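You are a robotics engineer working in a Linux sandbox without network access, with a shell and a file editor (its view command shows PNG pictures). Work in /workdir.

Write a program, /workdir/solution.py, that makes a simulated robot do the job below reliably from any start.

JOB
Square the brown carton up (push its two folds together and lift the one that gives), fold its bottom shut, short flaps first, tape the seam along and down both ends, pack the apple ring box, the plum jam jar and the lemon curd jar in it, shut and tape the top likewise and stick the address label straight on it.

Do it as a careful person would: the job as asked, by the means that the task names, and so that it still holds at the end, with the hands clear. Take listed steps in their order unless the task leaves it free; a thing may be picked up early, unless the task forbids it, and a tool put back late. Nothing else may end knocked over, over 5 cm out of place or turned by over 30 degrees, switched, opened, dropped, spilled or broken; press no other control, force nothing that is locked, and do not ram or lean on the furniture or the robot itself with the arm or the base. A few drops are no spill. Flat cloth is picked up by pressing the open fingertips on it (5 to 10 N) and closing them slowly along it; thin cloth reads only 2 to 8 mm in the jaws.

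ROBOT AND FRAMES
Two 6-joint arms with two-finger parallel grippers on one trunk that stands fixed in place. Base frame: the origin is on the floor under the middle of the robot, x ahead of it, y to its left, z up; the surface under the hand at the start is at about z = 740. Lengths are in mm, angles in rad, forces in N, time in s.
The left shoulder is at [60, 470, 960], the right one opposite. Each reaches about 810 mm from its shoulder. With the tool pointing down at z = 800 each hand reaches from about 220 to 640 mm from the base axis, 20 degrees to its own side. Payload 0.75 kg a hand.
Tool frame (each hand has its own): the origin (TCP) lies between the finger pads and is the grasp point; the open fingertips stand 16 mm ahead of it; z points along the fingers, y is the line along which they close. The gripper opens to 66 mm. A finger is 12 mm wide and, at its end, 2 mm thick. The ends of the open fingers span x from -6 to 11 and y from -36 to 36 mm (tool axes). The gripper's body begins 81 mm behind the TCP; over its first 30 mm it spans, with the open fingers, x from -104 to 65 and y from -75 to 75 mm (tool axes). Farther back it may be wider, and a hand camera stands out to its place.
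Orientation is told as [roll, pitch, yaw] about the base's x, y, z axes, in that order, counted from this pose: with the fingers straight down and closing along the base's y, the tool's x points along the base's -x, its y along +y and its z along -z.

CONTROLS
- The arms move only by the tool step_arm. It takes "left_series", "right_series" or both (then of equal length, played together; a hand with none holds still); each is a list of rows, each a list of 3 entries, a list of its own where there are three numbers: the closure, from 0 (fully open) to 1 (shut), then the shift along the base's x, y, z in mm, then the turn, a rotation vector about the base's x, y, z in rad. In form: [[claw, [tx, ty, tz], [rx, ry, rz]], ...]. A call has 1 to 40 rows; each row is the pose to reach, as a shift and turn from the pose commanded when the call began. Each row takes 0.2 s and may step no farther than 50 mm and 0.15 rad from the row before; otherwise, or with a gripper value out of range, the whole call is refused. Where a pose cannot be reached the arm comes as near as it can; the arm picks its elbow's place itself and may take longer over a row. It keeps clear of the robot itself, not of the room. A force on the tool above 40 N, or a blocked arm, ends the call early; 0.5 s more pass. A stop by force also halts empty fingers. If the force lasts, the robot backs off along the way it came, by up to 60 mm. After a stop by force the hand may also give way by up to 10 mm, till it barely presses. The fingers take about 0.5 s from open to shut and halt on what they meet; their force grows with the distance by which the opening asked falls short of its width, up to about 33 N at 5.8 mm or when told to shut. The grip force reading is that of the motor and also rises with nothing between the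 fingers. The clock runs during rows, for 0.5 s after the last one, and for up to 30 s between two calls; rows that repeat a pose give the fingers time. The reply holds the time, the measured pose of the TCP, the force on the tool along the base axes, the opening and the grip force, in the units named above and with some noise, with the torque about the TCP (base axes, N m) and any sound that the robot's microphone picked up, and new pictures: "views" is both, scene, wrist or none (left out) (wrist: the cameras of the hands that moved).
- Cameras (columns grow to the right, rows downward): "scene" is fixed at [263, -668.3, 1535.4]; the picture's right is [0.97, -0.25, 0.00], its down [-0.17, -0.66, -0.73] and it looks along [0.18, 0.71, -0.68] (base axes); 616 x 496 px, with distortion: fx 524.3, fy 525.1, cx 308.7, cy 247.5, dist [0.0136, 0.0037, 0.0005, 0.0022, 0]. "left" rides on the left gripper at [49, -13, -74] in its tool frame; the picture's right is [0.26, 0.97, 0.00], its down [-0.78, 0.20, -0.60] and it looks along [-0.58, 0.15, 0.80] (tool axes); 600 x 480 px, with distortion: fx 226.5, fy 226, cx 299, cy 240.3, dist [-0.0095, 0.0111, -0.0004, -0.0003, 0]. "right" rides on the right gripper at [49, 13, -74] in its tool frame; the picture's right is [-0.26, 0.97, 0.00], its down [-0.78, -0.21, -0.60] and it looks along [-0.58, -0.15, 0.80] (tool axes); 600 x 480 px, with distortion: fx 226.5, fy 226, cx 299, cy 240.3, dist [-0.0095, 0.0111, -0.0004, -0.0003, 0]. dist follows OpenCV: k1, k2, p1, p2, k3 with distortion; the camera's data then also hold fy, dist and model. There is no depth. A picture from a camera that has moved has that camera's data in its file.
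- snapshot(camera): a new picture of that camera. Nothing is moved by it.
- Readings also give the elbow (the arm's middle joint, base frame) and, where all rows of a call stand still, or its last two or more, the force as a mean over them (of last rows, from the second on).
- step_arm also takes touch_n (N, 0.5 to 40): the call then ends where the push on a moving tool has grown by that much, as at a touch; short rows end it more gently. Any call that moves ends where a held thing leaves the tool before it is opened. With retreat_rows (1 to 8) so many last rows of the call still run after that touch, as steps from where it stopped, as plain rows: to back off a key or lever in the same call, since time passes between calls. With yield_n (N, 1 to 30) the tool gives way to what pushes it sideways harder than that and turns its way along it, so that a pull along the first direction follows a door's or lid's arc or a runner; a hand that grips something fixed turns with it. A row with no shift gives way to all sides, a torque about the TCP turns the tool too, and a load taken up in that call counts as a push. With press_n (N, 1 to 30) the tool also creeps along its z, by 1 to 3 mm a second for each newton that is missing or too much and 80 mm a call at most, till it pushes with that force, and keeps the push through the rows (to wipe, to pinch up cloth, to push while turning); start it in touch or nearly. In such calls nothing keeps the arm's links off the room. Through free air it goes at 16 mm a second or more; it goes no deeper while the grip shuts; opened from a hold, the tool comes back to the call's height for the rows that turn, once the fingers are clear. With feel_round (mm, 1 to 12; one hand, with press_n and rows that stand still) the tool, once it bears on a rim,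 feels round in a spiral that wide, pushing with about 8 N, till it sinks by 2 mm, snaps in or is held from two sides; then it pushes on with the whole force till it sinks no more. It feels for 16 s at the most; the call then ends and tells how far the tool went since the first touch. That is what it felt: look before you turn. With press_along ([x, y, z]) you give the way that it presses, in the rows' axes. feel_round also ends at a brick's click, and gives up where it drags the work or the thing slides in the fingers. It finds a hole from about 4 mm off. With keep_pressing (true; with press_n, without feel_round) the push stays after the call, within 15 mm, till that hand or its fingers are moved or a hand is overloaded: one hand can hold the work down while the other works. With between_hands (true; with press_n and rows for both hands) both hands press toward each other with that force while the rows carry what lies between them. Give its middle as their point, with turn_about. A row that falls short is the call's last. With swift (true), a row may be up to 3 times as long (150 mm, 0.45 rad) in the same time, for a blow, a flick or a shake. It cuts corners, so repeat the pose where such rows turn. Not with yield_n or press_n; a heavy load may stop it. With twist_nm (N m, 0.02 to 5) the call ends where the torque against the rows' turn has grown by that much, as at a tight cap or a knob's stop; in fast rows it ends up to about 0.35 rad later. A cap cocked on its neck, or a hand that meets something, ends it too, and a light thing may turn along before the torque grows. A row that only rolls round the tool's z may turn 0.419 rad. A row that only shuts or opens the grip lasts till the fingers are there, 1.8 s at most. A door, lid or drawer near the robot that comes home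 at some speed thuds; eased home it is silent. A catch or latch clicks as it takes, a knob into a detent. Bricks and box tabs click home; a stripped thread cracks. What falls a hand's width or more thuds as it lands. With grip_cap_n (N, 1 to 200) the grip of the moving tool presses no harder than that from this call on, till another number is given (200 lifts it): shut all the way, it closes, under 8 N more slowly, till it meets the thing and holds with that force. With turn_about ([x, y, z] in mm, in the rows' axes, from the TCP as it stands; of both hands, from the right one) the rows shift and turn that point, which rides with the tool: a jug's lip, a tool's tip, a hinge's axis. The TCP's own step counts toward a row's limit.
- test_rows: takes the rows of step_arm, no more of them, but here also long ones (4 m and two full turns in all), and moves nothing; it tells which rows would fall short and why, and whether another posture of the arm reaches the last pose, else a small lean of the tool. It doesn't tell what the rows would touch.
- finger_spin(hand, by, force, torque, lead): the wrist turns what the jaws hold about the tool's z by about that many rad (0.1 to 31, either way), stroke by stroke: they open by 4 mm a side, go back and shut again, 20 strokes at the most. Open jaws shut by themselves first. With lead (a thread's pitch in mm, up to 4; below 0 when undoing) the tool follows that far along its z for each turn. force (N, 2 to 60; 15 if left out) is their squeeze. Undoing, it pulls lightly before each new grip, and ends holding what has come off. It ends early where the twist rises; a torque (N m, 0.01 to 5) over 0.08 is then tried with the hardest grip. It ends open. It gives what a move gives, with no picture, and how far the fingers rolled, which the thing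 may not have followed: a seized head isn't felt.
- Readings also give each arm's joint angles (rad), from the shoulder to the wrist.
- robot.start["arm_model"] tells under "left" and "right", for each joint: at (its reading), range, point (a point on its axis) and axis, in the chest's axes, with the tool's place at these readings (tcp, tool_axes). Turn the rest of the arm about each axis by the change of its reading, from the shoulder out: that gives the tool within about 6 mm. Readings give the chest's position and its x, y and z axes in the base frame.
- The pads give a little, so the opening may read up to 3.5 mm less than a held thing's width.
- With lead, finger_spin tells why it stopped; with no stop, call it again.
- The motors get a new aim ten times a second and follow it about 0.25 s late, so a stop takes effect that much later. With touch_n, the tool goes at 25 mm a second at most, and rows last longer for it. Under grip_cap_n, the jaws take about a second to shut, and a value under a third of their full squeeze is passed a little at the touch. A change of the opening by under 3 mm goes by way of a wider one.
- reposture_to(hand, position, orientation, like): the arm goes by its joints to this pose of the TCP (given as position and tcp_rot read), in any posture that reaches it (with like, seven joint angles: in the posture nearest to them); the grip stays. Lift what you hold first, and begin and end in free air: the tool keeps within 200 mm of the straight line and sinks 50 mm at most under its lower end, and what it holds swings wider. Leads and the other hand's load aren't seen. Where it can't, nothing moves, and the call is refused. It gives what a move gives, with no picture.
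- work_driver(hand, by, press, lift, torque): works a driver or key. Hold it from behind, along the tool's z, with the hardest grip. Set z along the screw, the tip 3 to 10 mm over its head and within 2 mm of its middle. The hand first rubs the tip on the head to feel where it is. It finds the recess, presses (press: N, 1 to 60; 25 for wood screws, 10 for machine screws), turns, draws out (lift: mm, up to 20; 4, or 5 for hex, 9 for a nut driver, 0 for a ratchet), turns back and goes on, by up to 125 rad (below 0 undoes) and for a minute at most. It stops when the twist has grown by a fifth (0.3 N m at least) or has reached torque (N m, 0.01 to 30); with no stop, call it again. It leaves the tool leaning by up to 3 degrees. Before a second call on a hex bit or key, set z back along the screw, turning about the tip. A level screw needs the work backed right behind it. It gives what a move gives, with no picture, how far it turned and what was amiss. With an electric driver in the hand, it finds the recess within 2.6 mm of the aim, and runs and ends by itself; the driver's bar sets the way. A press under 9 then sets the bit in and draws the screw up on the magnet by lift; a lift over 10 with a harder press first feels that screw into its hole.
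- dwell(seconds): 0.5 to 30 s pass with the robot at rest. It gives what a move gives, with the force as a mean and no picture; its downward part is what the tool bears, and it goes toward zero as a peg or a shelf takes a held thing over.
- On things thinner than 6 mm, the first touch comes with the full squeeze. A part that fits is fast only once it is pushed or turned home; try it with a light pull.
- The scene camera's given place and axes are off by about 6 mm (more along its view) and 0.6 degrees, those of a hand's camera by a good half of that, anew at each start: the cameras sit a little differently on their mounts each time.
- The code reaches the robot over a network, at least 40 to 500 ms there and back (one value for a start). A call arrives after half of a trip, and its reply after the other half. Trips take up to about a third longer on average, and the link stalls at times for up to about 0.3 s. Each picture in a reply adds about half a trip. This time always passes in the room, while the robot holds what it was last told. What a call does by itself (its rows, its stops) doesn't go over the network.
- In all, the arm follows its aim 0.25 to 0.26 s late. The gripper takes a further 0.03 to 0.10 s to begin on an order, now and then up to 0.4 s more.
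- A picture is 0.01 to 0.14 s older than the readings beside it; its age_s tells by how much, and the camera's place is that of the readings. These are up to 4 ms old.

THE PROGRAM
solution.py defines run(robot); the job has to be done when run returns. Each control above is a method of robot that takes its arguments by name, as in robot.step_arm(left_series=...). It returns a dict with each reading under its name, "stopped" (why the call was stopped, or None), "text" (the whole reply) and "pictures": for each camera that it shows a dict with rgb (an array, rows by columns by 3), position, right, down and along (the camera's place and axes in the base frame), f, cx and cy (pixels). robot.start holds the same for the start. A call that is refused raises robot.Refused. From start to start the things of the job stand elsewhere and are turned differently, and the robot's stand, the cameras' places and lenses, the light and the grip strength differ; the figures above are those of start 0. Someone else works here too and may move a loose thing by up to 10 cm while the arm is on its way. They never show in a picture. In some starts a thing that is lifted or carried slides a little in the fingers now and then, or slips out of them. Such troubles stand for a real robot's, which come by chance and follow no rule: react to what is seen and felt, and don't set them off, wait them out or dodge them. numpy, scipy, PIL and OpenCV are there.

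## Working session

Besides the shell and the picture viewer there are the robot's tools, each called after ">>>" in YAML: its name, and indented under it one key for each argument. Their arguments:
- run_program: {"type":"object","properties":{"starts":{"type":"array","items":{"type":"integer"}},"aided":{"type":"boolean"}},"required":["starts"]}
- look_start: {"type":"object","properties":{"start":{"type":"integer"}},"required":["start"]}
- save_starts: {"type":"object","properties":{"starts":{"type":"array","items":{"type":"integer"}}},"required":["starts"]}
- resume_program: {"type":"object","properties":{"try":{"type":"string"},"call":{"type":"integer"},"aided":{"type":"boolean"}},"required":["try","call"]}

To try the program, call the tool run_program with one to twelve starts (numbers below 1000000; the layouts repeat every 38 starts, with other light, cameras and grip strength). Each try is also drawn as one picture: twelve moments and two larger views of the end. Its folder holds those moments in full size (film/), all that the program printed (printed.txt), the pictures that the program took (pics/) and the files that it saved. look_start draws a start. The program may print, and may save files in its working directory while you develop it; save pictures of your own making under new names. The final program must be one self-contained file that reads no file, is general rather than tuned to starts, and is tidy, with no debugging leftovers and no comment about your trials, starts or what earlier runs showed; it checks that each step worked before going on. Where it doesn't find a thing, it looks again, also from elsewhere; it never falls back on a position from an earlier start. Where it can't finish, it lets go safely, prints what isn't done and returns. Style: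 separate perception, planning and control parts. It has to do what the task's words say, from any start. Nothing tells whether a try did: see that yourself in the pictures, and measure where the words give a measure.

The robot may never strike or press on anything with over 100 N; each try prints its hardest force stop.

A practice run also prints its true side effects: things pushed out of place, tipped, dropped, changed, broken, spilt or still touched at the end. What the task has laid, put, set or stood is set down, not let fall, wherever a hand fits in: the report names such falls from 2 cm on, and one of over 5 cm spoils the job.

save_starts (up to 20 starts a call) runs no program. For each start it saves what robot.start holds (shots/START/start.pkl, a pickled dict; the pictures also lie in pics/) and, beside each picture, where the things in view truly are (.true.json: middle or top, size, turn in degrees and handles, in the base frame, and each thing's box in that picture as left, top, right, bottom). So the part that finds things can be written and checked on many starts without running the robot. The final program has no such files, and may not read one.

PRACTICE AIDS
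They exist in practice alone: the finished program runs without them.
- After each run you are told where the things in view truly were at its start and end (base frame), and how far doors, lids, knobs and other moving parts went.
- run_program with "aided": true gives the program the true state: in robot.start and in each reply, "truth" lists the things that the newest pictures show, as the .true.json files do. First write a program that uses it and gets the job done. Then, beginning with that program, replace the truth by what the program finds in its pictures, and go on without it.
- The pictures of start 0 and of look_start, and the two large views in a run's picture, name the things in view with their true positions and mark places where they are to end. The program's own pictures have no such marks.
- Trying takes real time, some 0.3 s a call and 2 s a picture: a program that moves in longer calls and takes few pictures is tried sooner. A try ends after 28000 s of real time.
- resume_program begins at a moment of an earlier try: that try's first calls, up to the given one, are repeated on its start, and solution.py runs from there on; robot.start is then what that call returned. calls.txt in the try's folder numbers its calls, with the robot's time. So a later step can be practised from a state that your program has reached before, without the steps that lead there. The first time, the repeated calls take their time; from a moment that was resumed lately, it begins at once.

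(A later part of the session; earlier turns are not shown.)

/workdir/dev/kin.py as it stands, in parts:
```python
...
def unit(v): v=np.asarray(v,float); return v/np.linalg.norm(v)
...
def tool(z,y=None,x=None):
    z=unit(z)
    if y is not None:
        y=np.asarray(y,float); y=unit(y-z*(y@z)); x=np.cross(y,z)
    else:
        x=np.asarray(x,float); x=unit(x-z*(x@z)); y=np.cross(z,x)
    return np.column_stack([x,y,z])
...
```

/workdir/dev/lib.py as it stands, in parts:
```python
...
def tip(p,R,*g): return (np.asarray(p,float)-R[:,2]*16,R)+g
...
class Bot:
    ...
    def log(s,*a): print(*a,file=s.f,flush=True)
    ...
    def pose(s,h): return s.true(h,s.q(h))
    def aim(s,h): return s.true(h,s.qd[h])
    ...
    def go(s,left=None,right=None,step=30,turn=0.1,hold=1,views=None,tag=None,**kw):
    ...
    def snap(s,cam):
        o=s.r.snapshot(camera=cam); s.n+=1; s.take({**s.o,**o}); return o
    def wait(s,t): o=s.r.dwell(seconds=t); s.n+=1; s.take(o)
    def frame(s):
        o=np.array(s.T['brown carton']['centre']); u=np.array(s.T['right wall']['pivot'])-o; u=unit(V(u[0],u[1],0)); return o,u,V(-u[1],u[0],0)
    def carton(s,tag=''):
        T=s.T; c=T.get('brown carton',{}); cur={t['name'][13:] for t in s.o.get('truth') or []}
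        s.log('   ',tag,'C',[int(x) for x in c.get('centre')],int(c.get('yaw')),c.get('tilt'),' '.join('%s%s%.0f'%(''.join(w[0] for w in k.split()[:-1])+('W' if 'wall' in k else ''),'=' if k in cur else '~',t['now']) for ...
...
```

```bash
cd /workdir; cat dev/e2.py dev/vis.py dev/mk.sh tmp/L tmp/grid.py; cat shots/0/pics/000_scene.true.json | head -c 3500
```

```text
from lib import *
def run(robot):
    b=Bot(robot); b.carton()
    b.sync('left'); b.sync('right'); b.say('sync')
    o,u,v=b.frame(); o[2]=742
    def RL(t): t=np.radians(t); return tool(u*np.sin(t)-Z*np.cos(t),y=v)
    def RR(t): t=np.radians(t); return tool(-u*np.sin(t)-Z*np.cos(t),y=-v)
    L=o-u*105; Rf=o+u*265
    b.go(left=[tip(L-u*14+Z*150,RL(15),.4)],right=[tip(Rf+u*14+Z*150,RR(25),.4)],hold=3,tag='up')
    b.go(left=tip(L-u*14+Z*25,RL(15)),right=tip(Rf+u*14+Z*25,RR(25)),hold=2,tag='pre')
    b.go(left=tip(L-u*12+Z*3,RL(15)),right=tip(Rf+u*12+Z*5,RR(25)),step=4,tag='down')
    b.go(left=tip(L+u*0+Z*3,RL(15)),right=tip(Rf-u*10+Z*5,RR(25)),step=4,tag='in');b.carton()
    piv=o+u*105
    for a,k,sh in ((6,20,0),(15,25,0),(30,25,0),(45,22,30),(60,20,80),(75,20,90),(90,20,90)):
        t=piv+160*(u*np.cos(np.radians(a))+Z*np.sin(np.radians(a))); d=unit(L-t)
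        w=u*np.cos(np.radians(a))+Z*np.sin(np.radians(a))
        b.go(left=tip(L+u*(sh+2)+Z*5,RL(15 if a<50 else 30 if a<70 else 45)),right=tip(t-w*8+d*k+u*sh,RR(min(50,25+a*.4))),step=8,views='scene' if a in(45,90) else None,tag='a%d'%a); b.carton()
    b.go(right=(b.aim('right')[0]+u*150-Z*10,),step=8,views='scene'); b.carton()
    b.wait(10); b.carton()
import json,cv2,pickle,glob,os
from kin import *
class Cam:
    def __init__(s,d,rgb=None):
        s.p=np.array(d['position'],float); s.R=ortho(np.column_stack([d['right'],d['down'],d['along']]))
        s.K=np.array([[d['f'],0,d['cx']],[0,d.get('fy',d['f']),d['cy']],[0,0,1.]]); s.D=np.array(d.get('dist',[0]*5),float); s.rgb=rgb
    def proj(s,P):
        X=(np.asarray(P,float).reshape(-1,3)-s.p)@s.R
        z=np.maximum(X[:,2],1e-3); x,y=X[:,0]/z,X[:,1]/z; r=np.minimum(x*x+y*y,4); k1,k2,p1,p2,_=s.D; k=1+k1*r+k2*r*r
        return np.column_stack([s.K[0,0]*(x*k+2*p1*x*y+p2*(r+2*x*x))+s.K[0,2],s.K[1,1]*(y*k+p1*(r+2*y*y)+2*p2*x*y)+s.K[1,2]])
    def ray(s,uv):
        n=cv2.undistortPoints(np.asarray(uv,float).reshape(-1,1,2),s.K,s.D).reshape(-1,2)
        return np.column_stack([n,np.ones(len(n))])@s.R.T
    def hit(s,uv,z):
        d=s.ray(uv); return s.p+d*((z-s.p[2])/d[:,2])[:,None]
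    def ortho(s,x0,x1,y0,y1,z,res=1.0):
        xs=np.arange(x1,x0,-res); ys=np.arange(y1,y0,-res)
        X,Y=np.meshgrid(xs,ys,indexing='ij'); uv=s.proj(np.stack([X,Y,np.full_like(X,z)],-1)).reshape(*X.shape,2).astype(np.float32)
        return cv2.remap(s.rgb,uv[...,0],uv[...,1],cv2.INTER_CUBIC)
def loadpic(f):
    f=f.replace('.png','')
    return Cam(json.load(open(f+'.json')),cv2.imread(f+'.png')[:,:,::-1].copy())
def save(f,rgb): cv2.imwrite(f,rgb[:,:,::-1])
#!/bin/bash
# dev wrapper: solution.py imports the experiment
cp /workdir/dev/$1.py /tmp/_e.py
(echo "import sys; sys.path.insert(0,'/workdir/dev')"; cat /workdir/dev/$1.py) > /workdir/solution.py
#!/bin/bash
ls -d /workdir/runs/[0-9]* | sort -t/ -k4,4n | tail -${1:-1} | head -1
#!/usr/bin/env python3
# usage: grid.py out cols scale files...   (wrist pictures are turned upright)
import sys,cv2,numpy as np,os
out,cols,sc=sys.argv[1],int(sys.argv[2]),float(sys.argv[3])
ims=[]
for f in sys.argv[4:]:
    im=cv2.imread(f)
    if im is None: print('missing',f); continue
    b=os.path.basename(f)
    if ('_left' in b or '_right' in b): im=im[::-1,::-1].copy()
    im=cv2.resize(im,None,fx=sc,fy=sc,interpolation=cv2.INTER_CUBIC if sc>1 else cv2.INTER_AREA)
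    cv2.putText(im,b[:-4],(4,16),0,0.55,(0,255,255),1,cv2.LINE_AA)
    ims.append(im)
H=max(i.shape[0] for i in ims);W=max(i.shape[1] for i in ims)
ims=[cv2.copyMakeBorder(i,0,H-i.shape[0],0,W-i.shape[1],0) for i in ims]
while len(ims)%cols: ims.append(np.zeros_like(ims[0]))
cv2.imwrite(out,np.vstack([np.hstack(ims[k:k+cols]) for k in range(0,len(ims),cols)]))
{"time_s": 0.0, "things": [{"name": "brown carton", "centre": [465.0, -14.0, 744.0], "size": [210.0, 96.0, 4.0], "yaw": -89.0, "tilt": 0, "foot_top_z": [742.0, 745.0]}, {"name": "apple ring box", "centre": [408.0, 199.0, 771.0], "size": [115.0, 50.0, 62.0], "yaw": 111.0, "tilt": 0, "foot_top_z": [740.0, 802.0], "box": [253, 194, 300, 251]}, {"name": "brown carton inside", "top": [422.0, -15.0, 825.0], "size": [198.0, 148.0], "yaw": -89.0}, {"name": "plum jam jar", "centre": [296.0, 109.0, 775.0], "size": [54.0, 54.0, 70.0], "yaw": 28.0, "tilt": 0, "foot_top_z": [740.0, 810.0], "box": [216, 236, 245, 277]}, {"name": "lemon curd jar", "centre": [309.0, 197.0, 775.0], "size": [54.0, 54.0, 70.0], "yaw": 20.0, "tilt": 0, "foot_top_z": [740.0, 810.0], "box": [218, 209, 244, 243]}, {"name": "address label", "centre": [569.0, 248.0, 815.0], "size": [76.0, 114.0, 0.0], "yaw": -124.0, "tilt": 0, "foot_top_z": [814.0, 816.0], "box": [310, 168, 368, 197]}, {"name": "brown carton left bottom flap", "centre": [379.0, 9.0, 750.0], "handles": [[347.0, -17.0, 751.0]], "moves": "turns", "axis": [0.02, -1.0, 0.03], "pivot": [420.0, 10.0, 750.0], "now": 0.0, "shut_open": [90.0, 0.0], "box": [254, 263, 312, 327]}, {"name": "brown carton front bottom flap", "centre": [376.0, -16.0, 744.0], "handles": [[343.0, 18.0, 744.0]], "moves": "turns", "axis": [-0.02, 1.0, 0.0], "pivot": [416.0, -15.0, 744.0], "now": 0.0, "shut_open": [90.0, 0.0],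 "box": [252, 272, 310, 352]}, {"name": "brown carton back bottom flap", "centre": [379.0, -176.0, 753.0], "handles": [[347.0, -210.0, 753.0]], "moves": "turns", "axis": [0.02, -1.0, 0.0], "pivot": [419.0, -175.0, 753.0], "now": 0.0, "shut_open": [90.0, 0.0], "box": [269, 320, 345, 431]}, {"name": "brown carton left wall", "centre": [464.0, 11.0, 750.0], "moves": "turns", "axis": [-1.0, -0.02, 0.0], "pivot": [466.0, -69.0, 751.0], "now": 2.0, "shut_open": [90.0, 0.0], "box": [291, 254, 358, 318]}, {"name": "brown carton right bottom flap", "centre": [383.0, -201.0, 747.0], "handles": [[350.0, -176.0, 746.0]], "moves": "turns", "axis": [-0.02, 1.0, -0.03], "pivot": [424.0, -200.0, 747.0], "now": -0.0, "shut_open": [90.0, 0.0], "box": [298, 418, 345, 431]}, {"name": "brown carton back wall", "centre": [467.0, -174.0, 753.0], "moves": "turns", "axis": [-1.0, -0.02, 0.0], "pivot": [469.0, -279.0, 751.0], "now": 178.0, "shut_open": [90.0, 0.0], "box": [310, 307, 403, 419]}, {"name": "brown carton right wall", "centre": [468.0, -199.0, 747.0], "moves": "turns", "axis": [-1.0, -0.02, 0.0], "pivot": [466.0, -119.0, 745.0], "now": 2.0, "shut_open": [90.0, 0.0], "box": [347, 406, 401, 420]}, {"name": "brown carton left top flap", "centre": [549.0, 13.0, 750.0], "handles": [[581.0, 13.0, 750.0]], "moves": "turns", "axis": [-0.02, 1.0, -0.03], "pivot": [508.0, 12.0, 750.0], "now": 0.0, "shut_open": [90.0, 0.0], "box": [333, 248, 396, 307]}, {"name": "brown carton front top flap", "centre": [553.0, -12.0, 744.0], "handles": [[586.0, -12.0, 744.0]], "moves": "turns", "axis": [0.02, -1.0, 0.0], "pivot": [513.0, -13.0, 744.0], "now": 0.0, "shut_open": [90.0, 0.0], "box": [359, 248, 397, 309]}, {"name": "brown carton back top flap", "centre": [556.0, -172.0, 753.0], "handles": [[589.0, -172.0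, 753.0]], "moves": "turns", "axis": [-0.02, 1.0, 0.0], "pivot": [516.0, -173.0, 753.0], "now": 0.0, "shut_open": [90.0, 0.0], "box": [360, 300, 448, 403]}]}
```

View /workdir/start0/pics/000_scene.png

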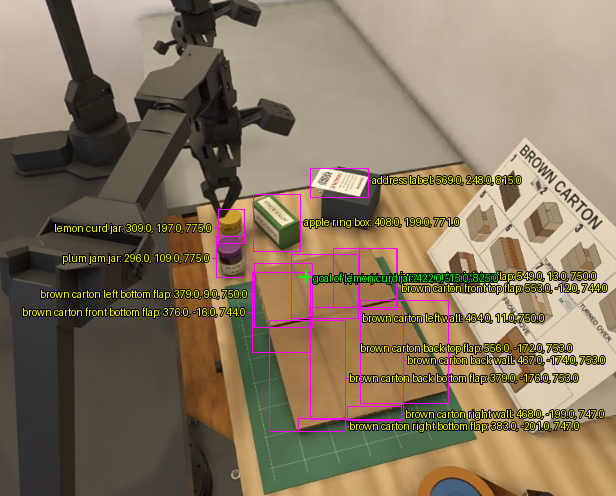

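```bash
cd /workdir; ls runs/012_start0 runs/012_start0/* | head -50; cat runs/012_start0/log.txt | tail -40; ls pics tmp | head -80
```

```text
runs/012_start0/calls.txt
runs/012_start0/film.png
runs/012_start0/hist.pkl
runs/012_start0/log.txt
runs/012_start0/printed.txt
runs/012_start0/solution.py
runs/012_start0/state.pkl

runs/012_start0:
calls.txt
film
film.png
hist.pkl
log.txt
pics
printed.txt
solution.py
state.pkl

runs/012_start0/film:
00_0s.png
01_7s.png
02_13s.png
03_13s.png
04_19s.png
05_20s.png
06_26s.png
07_27s.png
08_32s.png
09_32s.png
10_43s.png
11_43s.png

runs/012_start0/pics:
000_left.json
000_left.png
000_right.json
000_right.png
000_scene.json
000_scene.png
013_scene.json
013_scene.png
017_scene.json
017_scene.png
018_scene.json
018_scene.png
     C [465, -14, 744] -89 0 lW=2 rW=2
#2 sync l [ 291.3  195.3 1104.4] e [ 0.1 -0.   0.1] [0 0 0] F [0 0 0] gap 66.0
#2 sync r [ 283.8  -37.1 1047.8] e [ 0.   0.8 -0.9] [0 0 0] F [2 2 0] gap 66.0
#3 up l [464.5 108.7 909.6] e [ 0.7 -0.4  2.2] [0 0 0] F [-5  4 -1] gap 40.0
#3 up r [ 467.6 -300.4  907. ] e [-0.1 -0.6  0.5] [0 0 0] F [-5 -1 -1] gap 40.1
#4 pre l [464.8 108.9 785.4] e [ 1.  -0.2  2.9] [0 0 0] F [1 0 2] gap 40.0
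#4 pre r [ 468.5 -300.6  781.6] e [ 0.8 -0.8  0.1] [0 0 0] F [0 0 3] gap 40.1
#5 down l [468.5 105.8 765.3] e [ 4.7 -1.4  4.8] [-1 -1  0] F [-2  3  1] gap 40.0
#5 down r [ 468.  -298.3  761.9] e [ 0.3 -0.6  0.4] [0 0 0] F [-4 -2  1] gap 40.1
#6 in l [467.5  98.3 764. ] e [3.6 3.2 3.5] [ 0 -1  0] F [-6  6  4] gap 40.3
#6 in r [ 471.8 -287.3  761.9] e [  4.3 -11.6   0.4] [ 0  0 -1] F [-3 -5  1] gap 40.1
     C [466, -13, 744] -89 0 lW=2 rW=2
#7 a6 l [471.3 101.1 765.7] e [7.3 8.  3.2] [ 0 -1  0] F [-4  9  4] gap 40.3
#7 a6 r [ 473.4 -277.   769. ] e [  6.1 -19.5  -2.2] [-1  0 -1] F [ 0 -7 -4] gap 40.1
     C [468, -2, 745] -90 1 lW=2 rW=2
#8 a15 l [471.7 101.2 765.9] e [7.7 8.1 3.4] [ 0 -1  1] F [-4  6  5] gap 40.0
#8 a15 r [ 472.4 -264.9  789.3] e [  5.2 -15.7  -2.9] [ 0  0 -1] F [ 6 -4 -5] gap 40.1
     C [469, 9, 749] -90 4 lW=2 rW=2
#9 a30 l [472.6 102.2 766.5] e [8.6 9.1 4.1] [0 0 1] F [-5  9 10] gap 40.7
#9 a30 r [ 476.6 -259.8  822.8] e [  9.5 -23.9  -2.4] [-1 -1 -2] F [ 6 -8 -2] gap 40.1
     C [471, 12, 759] -89 10 lW=2 rW=2
#10 a45 l [486.6  88.5 769.4] e [22.3 25.3  6.9] [ 0 -1  2] F [-8 15 10] gap 40.6
#10 a45 r [ 476.1 -264.8  852.9] e [  8.9 -18.2  -1. ] [-1  0 -2] F [ 6 -6 -1] gap 40.2
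     C [480, 2, 768] -91 15 lW=2 rW~2
   STOP #11 stopped in row 7 (left hand): the force on the tool passed its limit at 40 N (the readings are from after the stop); the commanded
#11 a60 l [499.2  55.5 771.6] e [0. 0. 0.] [0 0 0] F [ 3 -3 -1] gap 41.3
#11 a60 r [ 479.9 -296.6  876.7] e [0. 0. 0.] [0 0 0] F [-1  0 -1] gap 40.2
     C [492, -35, 757] -91 8 lW=2 rW~2
#12 a75 l [469.    7.2 774.3] e [ 4.2 -3.1 16. ] [-1 -1  0] F [0 0 2] gap 40.1
#12 a75 r [ 470.8 -241.9  896.2] e [3.7 1.6 7.6] [ 0 -1  0] F [ 1  0 -3] gap 40.2
     C [487, -55, 744] -88 0 lW=2 rW~2
#13 a90 l [468.2   7.6 773.3] e [ 3.5 -2.7 15. ] [-1 -1  0] F [-1  1  1] gap 40.1
#13 a90 r [ 469.8 -203.5  900.8] e [3.  1.8 8.7] [ 1 -1  0] F [-4 -1  1] gap 40.2
     C [487, -55, 744] -88 0 lW=2 rW=2
     C [487, -55, 744] -88 0 lW=2 rW~2
     C [487, -55, 744] -88 0 lW=2 rW~2
pics:

tmp:
L
a.png
b.png
grid.py
m0.png
m1.png
m2.png
m3.png
mont.py
r0.png
s0.png
tr.py
```

```bash
cd /workdir; cat > dev/e5.py <<'E'
from lib import *
def run(robot):
    b=Bot(robot); b.carton()
    o,u,v=b.frame(); o[2]=742
    def RL(t): t=np.radians(t); return tool(u*np.sin(t)-Z*np.cos(t),y=v)
    def RR(t): t=np.radians(t); return tool(-u*np.sin(t)-Z*np.cos(t),y=-v)
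    L=o-u*105; Rf=o+u*265
    b.go(left=[tip(L-u*16+Z*150,RL(10),.3)],right=[tip(Rf+u*16+Z*150,RR(20),.3)],hold=3)
    b.go(left=tip(L-u*16+Z*20,RL(10)),right=tip(Rf+u*16+Z*20,RR(20)),hold=2,tag='pre')
    b.go(left=tip(L-u*12-Z*3,RL(10)),right=tip(Rf+u*12+Z*2,RR(20)),step=6,tag='down')
    b.go(left=tip(L+u*4-Z*3,RL(10)),right=tip(Rf-u*25+Z*2,RR(20)),step=6,tag='in');b.carton()
    piv=o+u*105
    def dirn(a): return u*np.cos(np.radians(a))+Z*np.sin(np.radians(a))
    for a,ph,kl,kr,tl,tr,vw in ((8,0,12,28,10,20,0),(20,0,15,30,10,20,0),(35,5,22,30,12,20,1),(50,15,25,30,15,20,0),(70,28,25,30,18,20,0),(90,37,25,30,20,20,1),(105,42,25,30,24,20,0),(120,46,25,30,28,20,1),(105,42,15,20,24,20,0),(90,37,10,10,20,20,0),(80,30,5,5,20,20,0),(70,20,5,5,20,20,1),(60,10,0,0,20,20,0),(50,0,0,0,20,20,1)):
        l=piv+210*dirn(180-ph); r=piv+160*dirn(a-ph); d=unit(l-r)
        b.go(left=tip(l+d*(6-kl)-Z*3,RL(tl)),right=tip(r+d*(kr-6)-Z*0,RR(tr)),step=8,views='scene' if vw else None,tag='a%d'%a); b.carton()
        tp=[b.pose(h)[0]+b.pose(h)[1][:,2]*16 for h in H]; ell=np.linalg.norm(tp[0]-tp[1])-12
        b.log('    ell',round(ell),'theta',np.degrees(np.arccos(np.clip((ell**2-210**2-160**2)/(2*210*160),-1,1))).round())
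    b.go(left=(b.aim('left')[0]-u*30+Z*30,),right=(b.aim('right')[0]+u*80,),step=8,views='scene'); b.carton()
    b.wait(10); b.snap('scene'); b.carton()
E
dev/mk.sh e5
```

```text
(no output)
```

>>> run_program:
  starts: [0]
  aided: true

```text
start 0: the program ran to its end; ended at 55 s after 21 calls; force stops 0; side effects: none; picture: runs/013_start0/film.png
truly, at the start (base frame, mm): brown carton middle [465.0, -14.0, 744.0], turned -89.0 degrees; apple ring box middle [408.0, 199.0, 771.0], turned 111.0 degrees; brown carton inside top [422.0, -15.0, 825.0], turned -89.0 degrees; plum jam jar middle [296.0, 109.0, 775.0], turned 28.0 degrees; lemon curd jar middle [309.0, 197.0, 775.0], turned 20.0 degrees; address label middle [569.0, 248.0, 815.0], turned -124.0 degrees; brown carton left bottom flap middle [379.0, 9.0, 750.0], turned to 0.0 degrees (shut 90.0, open 0.0); brown carton front bottom flap middle [376.0, -16.0, 744.0], turned to 0.0 degrees (shut 90.0, open 0.0); brown carton back bottom flap middle [379.0, -176.0, 753.0], turned to 0.0 degrees (shut 90.0, open 0.0); brown carton left wall middle [464.0, 11.0, 750.0], turned to 2.0 degrees (shut 90.0, open 0.0); brown carton right bottom flap middle [383.0, -201.0, 747.0], turned to -0.0 degrees (shut 90.0, open 0.0); brown carton back wall middle [467.0, -174.0, 753.0], turned to 178.0 degrees (shut 90.0, open 0.0); brown carton right wall middle [468.0, -199.0, 747.0], turned to 2.0 degrees (shut 90.0, open 0.0); brown carton left top flap middle [549.0, 13.0, 750.0], turned to 0.0 degrees (shut 90.0, open 0.0); brown carton front top flap middle [553.0, -12.0, 744.0], turned to 0.0 degrees (shut 90.0, open 0.0); brown carton back top flap middle [556.0, -172.0, 753.0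], turned to 0.0 degrees (shut 90.0, open 0.0)
truly, at the end (base frame, mm): brown carton middle [499.0, -6.0, 744.0], turned -92.0 degrees; apple ring box middle [408.0, 201.0, 771.0], turned 110.0 degrees; brown carton inside top [457.0, -5.0, 826.0], turned -92.0 degrees; plum jam jar middle [296.0, 109.0, 775.0], turned 28.0 degrees; lemon curd jar middle [309.0, 197.0, 775.0], turned 20.0 degrees; address label middle [569.0, 248.0, 815.0], turned -124.0 degrees; brown carton left wall middle [500.0, 19.0, 750.0], turned to 2.0 degrees (shut 90.0, open 0.0); brown carton left bottom flap middle [415.0, 22.0, 750.0], turned to 0.2 degrees (shut 90.0, open 0.0); brown carton front bottom flap middle [410.0, -3.0, 744.0], turned to 0.1 degrees (shut 90.0, open 0.0); label feeder middle [590.0, 233.0, 777.0], turned -124.0 degrees; brown carton left top flap middle [585.0, 16.0, 750.0], turned to 0.3 degrees (shut 90.0, open 0.0); brown carton right wall middle [492.0, -191.0, 747.0], turned to 2.0 degrees (shut 90.0, open 0.0); brown carton front top flap middle [588.0, -10.0, 744.0], turned to 0.1 degrees (shut 90.0, open 0.0); brown carton right bottom flap middle [407.0, -188.0, 746.0], turned to -0.1 degrees (shut 90.0, open 0.0); blue tape gun middle [487.0, -477.0, 769.0], turned 19.0 degrees; brown carton back wall middle [493.0, -166.0, 753.0], turned to 178.0 degrees (shut 90.0, open 0.0)
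truly, parts that move: brown carton left bottom flap turns from 90 (shut) to 0 (open) degrees: 0 at the start, 0 to 0.4 on the way, 0.2 at the end; brown carton front bottom flap turns from 90 (shut) to 0 (open) degrees: 0 at the start, 0 to 0.1 on the way, 0.1 at the end; brown carton back bottom flap turns from 90 (shut) to 0 (open) degrees: 0 at the start, 0 to 0.5 on the way, 0.5 at the end; brown carton left wall turns from 90 (shut) to 0 (open) degrees: 2 at the start, 2 to 2 on the way, 2 at the end; brown carton right bottom flap turns from 90 (shut) to 0 (open) degrees: -0 at the start, -0.1 to -0 on the way, -0.1 at the end; brown carton back wall turns from 90 (shut) to 0 (open) degrees: 178 at the start, 178 to 178 on the way, 178 at the end; brown carton right wall turns from 90 (shut) to 0 (open) degrees: 2 at the start, 2 to 2 on the way, 2 at the end; brown carton left top flap turns from 90 (shut) to 0 (open) degrees: 0 at the start, 0 to 0.4 on the way, 0.3 at the end
```

```bash
cd /workdir; R=$(tmp/L); cat $R/log.txt; python3 tmp/grid.py tmp/a.png 3 0.75 $(ls $R/pics/*_scene.png | tail -n +2 | head -6)
```

```text
     C [465, -14, 744] -89 0 lW=2 rW=2
#2 pre l [465.  108.6 779.7] e [ 1.2 -1.2  2. ] [0 0 0] F [1 0 2] gap 45.9
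#2 pre r [ 468.2 -300.4  773.7] e [ 0.5  0.1 -3.3] [0 0 0] F [0 0 2] gap 46.0
#3 down l [465.7 105.6 757.1] e [ 1.8 -0.1  2.3] [0 0 0] F [-4  4  3] gap 46.0
#3 down r [ 468.8 -297.1  760.9] e [ 1.1 -0.7  1.8] [0 0 0] F [-10  -5  14] gap 47.3
#4 in l [468.   91.8 757. ] e [4.  2.  2.3] [0 0 0] F [-2  6  3] gap 46.1
#4 in r [ 477.5 -293.6  760.5] e [ 10.2 -34.1   1.4] [-1  0 -5] F [-18 -18  21] gap 43.7
     C [467, -19, 744] -89 0 lW=2 rW=2
#5 a8 l [476.4 101.8 757.2] e [12.3 14.   2.1] [1 0 1] F [-6 10  4] gap 46.2
#5 a8 r [ 473.5 -282.5  771.8] e [  6.1 -21.5  -6.1] [-1  0 -2] F [ 4 -5 -4] gap 46.0
     C [472, -10, 747] -91 2 lW=2 rW=2
    ell 365 theta 20.0
#6 a20 l [476.6 101.8 757.1] e [12.5 16.9  1. ] [1 0 1] F [-7 13  4] gap 46.2
#6 a20 r [ 477.8 -279.7  802.3] e [ 10.5 -28.7  -5.8] [-1  0 -2] F [  0 -10  -4] gap 46.1
     C [473, -10, 756] -90 6 lW=2 rW=2
    ell 365 theta 20.0
#7 a35 l [478.5 105.8 761.9] e [ 14.4  28.  -13.9] [3 0 0] F [ 0 11 -6] gap 45.9
#7 a35 r [ 480.7 -273.4  827.1] e [ 13.5 -34.   -5.7] [-1 -1 -2] F [  0 -11  -2] gap 45.9
     C [475, -5, 766] -90 10 lW=2 rW~2
    ell 365 theta 19.0
#8 a50 l [490.3 109.5 795.6] e [ 26.1  40.4 -15.4] [3 0 1] F [ 3 12 -5] gap 45.9
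#8 a50 r [ 484.8 -273.   840.3] e [ 17.7 -41.3  -5.8] [-2 -1 -3] F [ -1 -16  -1] gap 45.9
     C [485, -3, 794] -91 6 lW=2 rW~2
    ell 365 theta 19.0
#9 a70 l [505.4 110.8 837.8] e [ 41.   58.4 -15.5] [ 4 -1  2] F [ 7 16 -3] gap 46.1
#9 a70 r [ 490.3 -274.8  854.6] e [ 23.4 -55.5  -8.9] [-3 -1 -4] F [  0 -21  -3] gap 45.8
     C [498, -3, 828] -93 2 lW=2 rW~2
    ell 366 theta 18.0
   STOP #10 stopped in row 4 (right hand): the arm was blocked (hand on something outside); the commanded pose is now the measured one
#10 a90 l [510.2 111.4 843.3] e [0. 0. 0.] [0 0 0] F [ 4 -3  1] gap 45.9
#10 a90 r [ 497.2 -273.8  865.9] e [0. 0. 0.] [0 0 0] F [2 1 1] gap 46.0
   txt heard: thud
     C [499, -7, 757] -92 4 lW=2 rW=2
    ell 365 theta 18.0
#11 a105 l [467.7  19.5 910.1] e [ 3.1 -5.1 15.8] [-1 -1  0] F [ 5 -4  0] gap 45.9
#11 a105 r [ 468.1 -172.   907.8] e [1.6 1.1 8.4] [ 0 -1  0] F [-4 -3 -1] gap 46.0
     C [499, -6, 744] -92 0 lW=2 rW=2
    ell 167 theta 128.0
#12 a120 l [466.   11.7 915.6] e [ 1.3 -3.7 11.1] [-1 -1  0] F [ 7 -6  0] gap 45.9
#12 a120 r [ 468.3 -144.4  918.4] e [2.  0.2 7.9] [0 0 0] F [-4 -3 -1] gap 46.0
     C [499, -6, 744] -92 0 lW=2 rW=2
    ell 131 theta 141.0
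#13 a105 l [467.   31.1 905.1] e [ 2.5 -3.4 10.9] [-1 -1  0] F [ 6 -5 -2] gap 45.9
#13 a105 r [ 469.  -182.   905.4] e [2.3 1.1 5.9] [ 0 -1  0] F [ 6  3 -1] gap 46.0
     C [499, -6, 744] -92 0 lW=2 rW=2
    ell 189 theta 120.0
#14 a90 l [465.7  46.8 891.3] e [ 1.3 -3.3 10.9] [-1 -1  0] F [ 6 -5 -1] gap 45.9
#14 a90 r [ 468.8 -216.3  891.3] e [1.8 0.5 6.5] [ 1 -1  0] F [ 6  2 -1] gap 46.0
     C [499, -6, 744] -92 0 lW=2 rW=2
    ell 240 theta 100.0
#15 a80 l [466.3  66.7 870.7] e [ 2.  -2.6 11.7] [-1 -1  0] F [ 6 -5 -2] gap 45.9
#15 a80 r [ 469.4 -228.4  885.9] e [ 2.3 -0.1  6.3] [ 0 -1  0] F [ 3  2 -2] gap 46.0
     C [499, -6, 744] -92 0 lW=2 rW=2
    ell 272 theta 86.0
#16 a70 l [466.1  81.3 841. ] e [ 2.1 -3.5 15.3] [-1 -1  0] F [ 1 -1  2] gap 45.9
#16 a70 r [ 469.3 -228.4  886.2] e [ 2.2 -0.1  6.5] [ 0 -1  0] F [ 4  2 -2] gap 46.0
     C [499, -6, 744] -92 0 lW=2 rW=2
    ell 290 theta 78.0
#17 a60 l [466.2  95.5 804.7] e [ 2.3 -3.6 15.8] [-1 -1  0] F [ 2 -1  1] gap 45.9
#17 a60 r [ 468.9 -231.8  887.4] e [1.8 1.3 6.2] [ 0 -1  0] F [ 5  2 -2] gap 46.0
     C [499, -6, 744] -92 0 lW=2 rW=2
    ell 314 theta 64.0
#18 a50 l [466.1  98.2 768. ] e [ 2.2 -3.8 16.2] [-1 -2  0] F [ 1 -1  2] gap 45.9
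#18 a50 r [ 467.8 -231.9  887.6] e [0.7 1.  5.8] [0 0 0] F [ 3  1 -2] gap 46.0
     C [499, -6, 744] -92 0 lW=2 rW=2
    ell 328 theta 55.0
     C [499, -6, 744] -92 0 lW=2 rW=2
     C [499, -6, 744] -92 0 lW=2 rW=2
```

View /workdir/tmp/a.png

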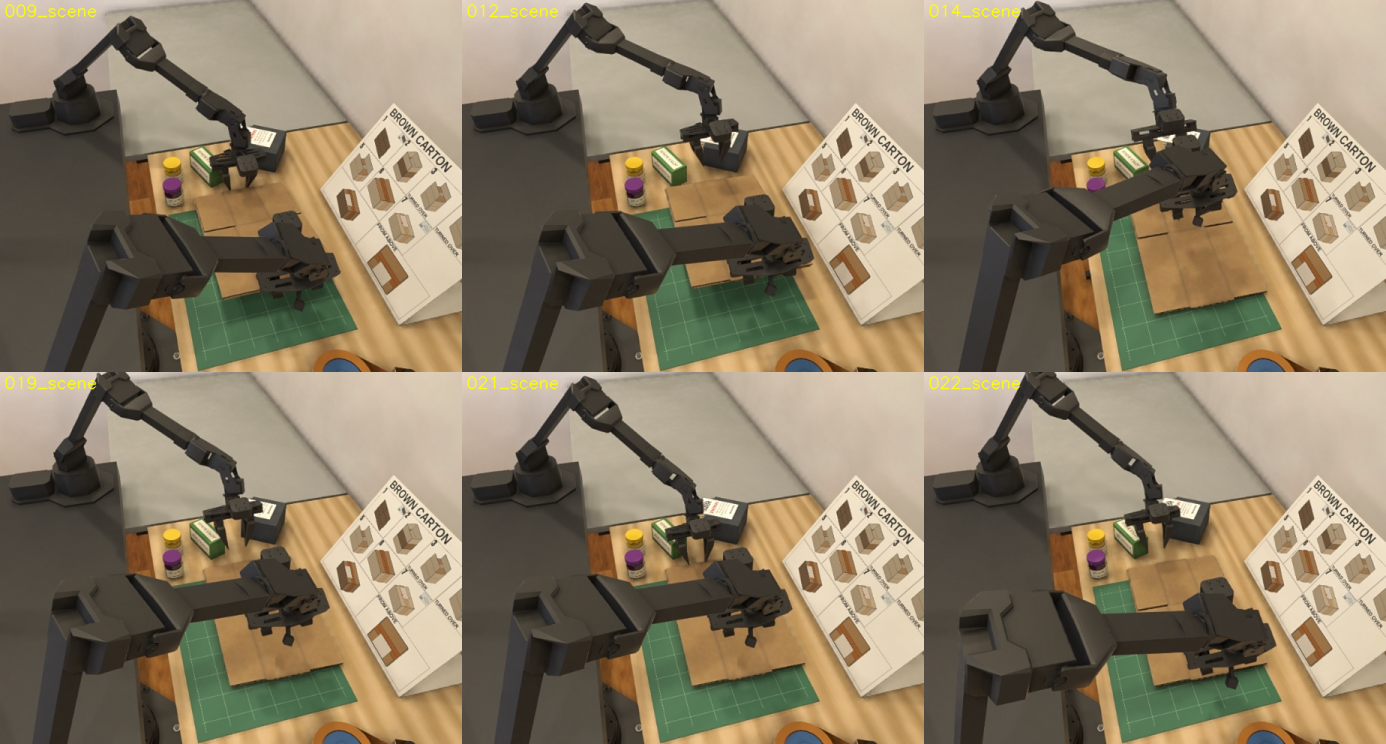

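```bash
cd /workdir; for r in runs/00[5-9]_start0; do echo == $r; ls $r | tr '\n' ' '; grep -h -E "lW=([3-9]|[0-9][0-9])" $r/log.txt $r/printed.txt 2>/dev/null| head -3; done
```

```text
== runs/005_start0
calls.txt film.png hist.pkl log.txt printed.txt solution.py == runs/006_start0
calls.txt film.png hist.pkl log.txt printed.txt solution.py == runs/007_start0
calls.txt film.png hist.pkl log.txt printed.txt solution.py == runs/008_start0
calls.txt film.png hist.pkl log.txt printed.txt solution.py == runs/009_start0
calls.txt film.png hist.pkl log.txt printed.txt solution.py    carton [466.0, -9.0, 747.0] -87.0 3 bb=0 bt=0 bW=149.1 fb=0.2 ft=0 lb=0 lt=0 lW=30.9 rb=-0 rt=-0 rW=30.9
   carton [469.0, -11.0, 749.0] -88.0 3 bb=0 bt=0 bW=150.6 fb=0.2 ft=0 lb=0 lt=0 lW=29.4 rb=-0 rt=-0 rW=29.4
   carton [472.0, -5.0, 758.0] -89.0 5 bb=0 bt=0 bW=157.2 fb=0.2 ft=0 lb=0 lt=0 lW=22.8 rb=-0 rt=-0 rW=22.8
```

```bash
cd /workdir; cat runs/009_start0/solution.py; cut -c1-170 runs/009_start0/log.txt
```

```text
import sys; sys.path.insert(0,'/workdir/dev')
from lib import *
def run(robot):
    b=Bot(robot); b.carton()
    o,u,v=b.frame(); o[2]=742
    def RL(t): t=np.radians(t); return tool(u*np.sin(t)-Z*np.cos(t),y=v)
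    def RR(t): t=np.radians(t); return tool(-u*np.sin(t)-Z*np.cos(t),y=-v)
    L=o-u*105; Rf=o+u*265
    b.go(left=[tip(L-u*12+Z*150,RL(15))+(.4,)],right=[tip(Rf+u*15+Z*150,RR(25))+(.4,)],hold=3)
    b.go(left=tip(L-u*12+Z*15,RL(15)),right=tip(Rf+u*15+Z*15,RR(25)),hold=3,tag='pre')
    b.go(left=tip(L-u*12-Z*10,RL(15)),right=tip(Rf+u*15-Z*8,RR(25)),step=4,tag='down')
    pl=b.c['left'][0]; pr=b.c['right'][0]
    b.go(left=(pl+u*12,),right=(pr-u*15,),step=4,tag='in');b.carton()
    b.go(right=(pr-u*29+Z*8,),step=3,tag='in2',views='wrist');b.carton()
    piv=o+u*105
    for a in (8,20,45):
        r=143
        t=piv+r*(u*np.cos(np.radians(a))+Z*np.sin(np.radians(a)))
        b.go(right=tip(t,RR(25+a*.4)),step=8,views='scene' if a>30 else None,tag='a%d'%a); b.carton()
    sh=u*80; piv=piv+sh
    b.go(left=(b.c['left'][0]+sh,),right=(b.c['right'][0]+sh,),step=8,tag='shift'); b.carton()
    tl=b.c['left'][0]+b.c['left'][1][:,2]*16
    b.go(left=tip(tl,RL(45)),tag='tilt',views='scene'); b.carton()
    for a in (60,75,90):
        r=143
        t=piv+r*(u*np.cos(np.radians(a))+Z*np.sin(np.radians(a)))
        b.go(right=tip(t,RR(45)),step=8,views='scene' if a>80 else None,tag='a%d'%a); b.carton()
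    b.go(right=(b.c['right'][0]+u*150+Z*30,),step=15,views='scene'); b.carton()
    b.take(robot.dwell(seconds=10)); b.carton()
   carton [465.0, -14.0, 744.0] -89.0 0 bb=0 bt=0 bW=178 fb=0 ft=0 lb=0 lt=0 lW=2 rb=-0 rW=2
#2 pre t6 l [461.8 108.4 774.5] e [-2.   1.3  2. ] [-0.2  1.3 -0.7] F [ 0.7 -0.3  1.6] gap 39.9
#2 pre t6 r [ 466.9 -302.7  777.7] e [-0.8 -2.   6.2] [0.2 1.5 0.4] F [ 0.5 -0.6  1.6] gap 40.0
#3 down t9 l [462.1 108.  756.6] e [-1.7  0.9  9.1] [-0.5  1.3 -0.4] F [-3.6  4.7 16. ] gap 40.7
#3 down t9 r [ 466.6 -302.7  758. ] e [-1.1 -2.   9.5] [0.4 1.5 0.4] F [-2.9 -2.4  9.7] gap 39.7
#4 in t11 l [465.2 107.2 756.6] e [ 1.2 12.1  9.1] [0.  2.1 1.8] F [-17.2  19.2  22.9] gap 38.1
#4 in t11 r [ 467.3 -302.1  757.8] e [ -0.3 -16.4   9.3] [ 0.3  2.  -1.5] F [-10.1  -8.6  14.8] gap 38.6
   carton [465.0, -14.0, 744.0] -89.0 0 bb=0 bt=0 bW=178 fb=0 ft=0 lb=0 lt=0 lW=2 rb=-0 rt=-0 rW=2
#5 in2 t13 r [ 465.  -282.4  759.2] e [ -2.5 -10.6   2.7] [-0.1  1.9 -0.3] F [-3.5 -4.2  1.7] gap 40.0
   carton [464.0, -9.0, 744.0] -89.0 0 bb=0 bt=0 bW=178 fb=0 ft=0 lb=0 lt=0 lW=2 rb=-0 rt=-0 rW=2
#6 a8 t14 r [ 466.1 -282.4  769.1] e [ -1.3 -14.2  -6.9] [-0.6  2.4 -0.2] F [ 5.1 -3.2 -3.6] gap 40.0
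   carton [464.0, -9.0, 746.0] -88.0 2 bb=0 bt=0 bW=178 fb=0 ft=0 lb=0 lt=0 lW=2 rb=-0 rt=-0 rW=2
#7 a20 t16 r [ 469.1 -279.6  798. ] e [  1.7 -17.5  -6.3] [-0.8  1.9 -0.2] F [ 4.5 -5.8 -3.4] gap 40.0
   carton [465.0, -8.0, 753.0] -88.0 6 bb=0 bt=0 bW=178 fb=0 ft=0 lb=0 lt=0 lW=2 rb=-0 rt=-0 rW=2
#8 a45 t19 r [ 472.4 -257.6  847.7] e [  5.3 -26.6  -7.1] [-0.7  2.3 -1.4] F [ 0.6 -9.4  0.9] gap 40.0
   carton [466.0, -9.0, 747.0] -87.0 3 bb=0 bt=0 bW=149.1 fb=0.2 ft=0 lb=0 lt=0 lW=30.9 rb=-0 rt=-0 rW=30.9
   STOP stopped in row 3 (left hand): the force on the tool passed its limit at 44 N (the readings are from after the 
#9 shift t20 l [470.6 106.1 757.1] e [0. 0. 0.] [0. 0. 0.] F [-2.   1.1  4.6] gap 38.9
#9 shift t20 r [ 471.7 -261.3  849. ] e [0. 0. 0.] [0. 0. 0.] F [ 0.3 -3.2  0.6] gap 40.0
   txt stops so far: 1, the hardest at 44 N
   carton [469.0, -11.0, 749.0] -88.0 3 bb=0 bt=0 bW=150.6 fb=0.2 ft=0 lb=0 lt=0 lW=29.4 rb=-0 rt=-0 rW=29.4
#10 tilt t22 l [476.6 111.  764.3] e [ 6.6 -2.5 11.4] [-0.8 -0.9  1.2] F [0.4 0.9 7.4] gap 39.8
   txt stops so far: 1, the hardest at 44 N
   carton [472.0, -5.0, 758.0] -89.0 5 bb=0 bt=0 bW=157.2 fb=0.2 ft=0 lb=0 lt=0 lW=22.8 rb=-0 rt=-0 rW=22.8
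#11 a60 t25 r [ 468.  -276.2  871.2] e [ 0.4  5.6 -6. ] [-0.1  0.6 -0.1] F [ 5.9  0.4 -2.1] gap 40.0
   txt stops so far: 1, the hardest at 44 N
   carton [471.0, -8.0, 744.0] -89.0 0 bb=0 bt=0 bW=177.3 fb=0.5 ft=0 lb=-0.1 lt=-0 lW=2.7 rb=0.4 rt=0.2 rW=2.7
#12 a75 t27 r [ 462.8 -244.3  882. ] e [-4.4  3.  -9.4] [-0.2  1.4  0.1] F [-0.2  0.7 -2.6] gap 40.0
   txt stops so far: 1, the hardest at 44 N
   carton [471.0, -8.0, 744.0] -89.0 0 bb=0 bt=0 bW=177.3 fb=0.5 ft=0 lb=-0.1 lt=-0 lW=2.7 rb=0.4 rt=0.2 rW=2.7
#13 a90 t28 r [ 464.2 -207.6  893. ] e [-2.7  2.7 -3.3] [-0.2  0.5  0.1] F [-2.  -1.2 -0.4] gap 40.0
   txt stops so far: 1, the hardest at 44 N
   carton [471.0, -8.0, 744.0] -89.0 0 bb=0 bt=0 bW=177.3 fb=0.5 ft=0 lb=-0.1 lt=-0 lW=2.7 rb=0.4 rt=0.2 rW=2.7
   carton [471.0, -8.0, 744.0] -89.0 0 bb=0 bt=0 bW=177.3 fb=0.5 ft=0.4 lb=-0.1 lt=-0 lW=2.7 rb=0.4 rt=0.2 rW=2.7
   carton [471.0, -8.0, 744.0] -89.0 0 bb=0 bt=0 bW=177.3 fb=0.5 ft=0.4 lb=-0.1 lt=-0 lW=2.7 rb=0.4 rt=0.2 rW=2.7
```

```bash
cd /workdir; cat > dev/e5.py <<'E'
from lib import *
def run(robot):
    b=Bot(robot)
    def th(): return b.T['left wall']['now']
    for n,(tl,tr) in enumerate(((28,5),(10,5),(28,35),(10,40))):
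        o,u,v=b.frame(); o[2]=742
        def RL(t): t=np.radians(t); return tool(u*np.sin(t)-Z*np.cos(t),y=v)
        def RR(t): t=np.radians(t); return tool(-u*np.sin(t)-Z*np.cos(t),y=-v)
        def dirn(a): return u*np.cos(np.radians(a))+Z*np.sin(np.radians(a))
        L=o-u*105; Rf=o+u*265; b.log('== variant',tl,tr)
        if n==0: b.go(left=[tip(L-u*16+Z*150,RL(10),.3)],right=[tip(Rf+u*16+Z*150,RR(20),.3)],hold=3)
        b.go(left=tip(L-u*16+Z*20,RL(tl)),right=tip(Rf+u*16+Z*20,RR(min(tr,25))),hold=2)
        b.go(left=tip(L-u*10-Z*3,RL(tl)),right=tip(Rf+u*12+Z*4,RR(min(tr,25))),step=6)
        b.go(left=tip(L+u*8-Z*3,RL(tl)),right=tip(Rf-u*15+Z*4,RR(min(tr,25))),step=6,tag='in');b.carton()
        for ph,k in ((3,25),(3,45),(8,45),(14,45)):
            b.go(left=tip(L+u*15-Z*3,RL(tl)),right=tip(L+dirn(ph)*(370-k)-Z*2,RR(tr if ph>3 else min(tr,25))),step=6,hold=5,tag='p%d'%ph); b.log('      th',th(),b.T['brown carton']['centre'],b.T['brown carton']['tilt'])
            if th()>3: break
        if th()>3: break
        b.go(left=tip(L+u*4-Z*2,RL(tl)),right=tip(Rf-u*15+Z*8,RR(min(tr,25))),step=8)
        b.go(left=tip(L-u*16+Z*20,RL(tl)),right=tip(Rf+u*16+Z*20,RR(min(tr,25))),step=8)
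    b.snap('scene')
E
dev/mk.sh e5
```

```text
(no output)
```

>>> run_program:
  starts: [0]
  aided: true

```text
start 0: the program ran to its end; ended at 87 s after 36 calls; force stops 0; side effects: pc carton right is still touched; pc carton left is still touched; picture: runs/014_start0/film.png
truly, at the start (base frame, mm): brown carton middle [465.0, -14.0, 744.0], turned -89.0 degrees; apple ring box middle [408.0, 199.0, 771.0], turned 111.0 degrees; brown carton inside top [422.0, -15.0, 825.0], turned -89.0 degrees; plum jam jar middle [296.0, 109.0, 775.0], turned 28.0 degrees; lemon curd jar middle [309.0, 197.0, 775.0], turned 20.0 degrees; address label middle [569.0, 248.0, 815.0], turned -124.0 degrees; brown carton left bottom flap middle [379.0, 9.0, 750.0], turned to 0.0 degrees (shut 90.0, open 0.0); brown carton front bottom flap middle [376.0, -16.0, 744.0], turned to 0.0 degrees (shut 90.0, open 0.0); brown carton back bottom flap middle [379.0, -176.0, 753.0], turned to 0.0 degrees (shut 90.0, open 0.0); brown carton left wall middle [464.0, 11.0, 750.0], turned to 2.0 degrees (shut 90.0, open 0.0); brown carton right bottom flap middle [383.0, -201.0, 747.0], turned to -0.0 degrees (shut 90.0, open 0.0); brown carton back wall middle [467.0, -174.0, 753.0], turned to 178.0 degrees (shut 90.0, open 0.0); brown carton right wall middle [468.0, -199.0, 747.0], turned to 2.0 degrees (shut 90.0, open 0.0); brown carton left top flap middle [549.0, 13.0, 750.0], turned to 0.0 degrees (shut 90.0, open 0.0); brown carton front top flap middle [553.0, -12.0, 744.0], turned to 0.0 degrees (shut 90.0, open 0.0); brown carton back top flap middle [556.0, -172.0, 753.0], turned to 0.0 degrees (shut 90.0, open 0.0)
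truly, at the end (base frame, mm): brown carton middle [450.0, 68.0, 744.0], turned -88.0 degrees; apple ring box middle [374.0, 270.0, 771.0], turned 108.0 degrees; brown carton inside top [408.0, 68.0, 826.0], turned -88.0 degrees; plum jam jar middle [288.0, 111.0, 775.0], turned 34.0 degrees; lemon curd jar middle [308.0, 199.0, 775.0], turned 20.0 degrees; address label middle [570.0, 250.0, 815.0], turned -124.0 degrees; brown carton left wall middle [449.0, 104.0, 785.0], turned to 28.3 degrees (shut 90.0, open 0.0); brown carton right wall middle [455.0, -108.0, 784.0], turned to 28.3 degrees (shut 90.0, open 0.0); brown carton left top flap middle [534.0, 106.0, 785.0], turned to 0.0 degrees (shut 90.0, open 0.0); brown carton back wall middle [454.0, -72.0, 825.0], turned to 151.7 degrees (shut 90.0, open 0.0); brown carton right top flap middle [540.0, -105.0, 783.0], turned to -0.1 degrees (shut 90.0, open 0.0); brown carton left bottom flap middle [364.0, 102.0, 785.0], turned to -0.0 degrees (shut 90.0, open 0.0); brown carton right bottom flap middle [370.0, -110.0, 784.0], turned to -0.0 degrees (shut 90.0, open 0.0); brown carton front top flap middle [539.0, 70.0, 744.0], turned to 0.2 degrees (shut 90.0, open 0.0); brown carton back top flap middle [543.0, -69.0, 824.0], turned to 0.5 degrees (shut 90.0, open 0.0); brown carton front bottom flap middle [361.0, 66.0, 744.0], turned to 0.3 degrees (shut 90.0, open 0.0)
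truly, parts that move: brown carton left bottom flap turns from 90 (shut) to 0 (open) degrees: 0 at the start, 0 to 0 on the way, -0 at the end; brown carton front bottom flap turns from 90 (shut) to 0 (open) degrees: 0 at the start, 0 to 0.4 on the way, 0.3 at the end; brown carton back bottom flap turns from 90 (shut) to 0 (open) degrees: 0 at the start, 0 to 0 on the way, 0 at the end; brown carton left wall turns from 90 (shut) to 0 (open) degrees: 2 at the start, 2 to 28.3 on the way, 28.3 at the end; brown carton right bottom flap turns from 90 (shut) to 0 (open) degrees: -0 at the start, -0 to -0 on the way, -0 at the end; brown carton back wall turns from 90 (shut) to 0 (open) degrees: 178 at the start, 151.7 to 178 on the way, 151.7 at the end; brown carton right wall turns from 90 (shut) to 0 (open) degrees: 2 at the start, 2 to 28.3 on the way, 28.3 at the end; brown carton left top flap turns from 90 (shut) to 0 (open) degrees: 0 at the start, 0 to 0 on the way, 0 at the end
```

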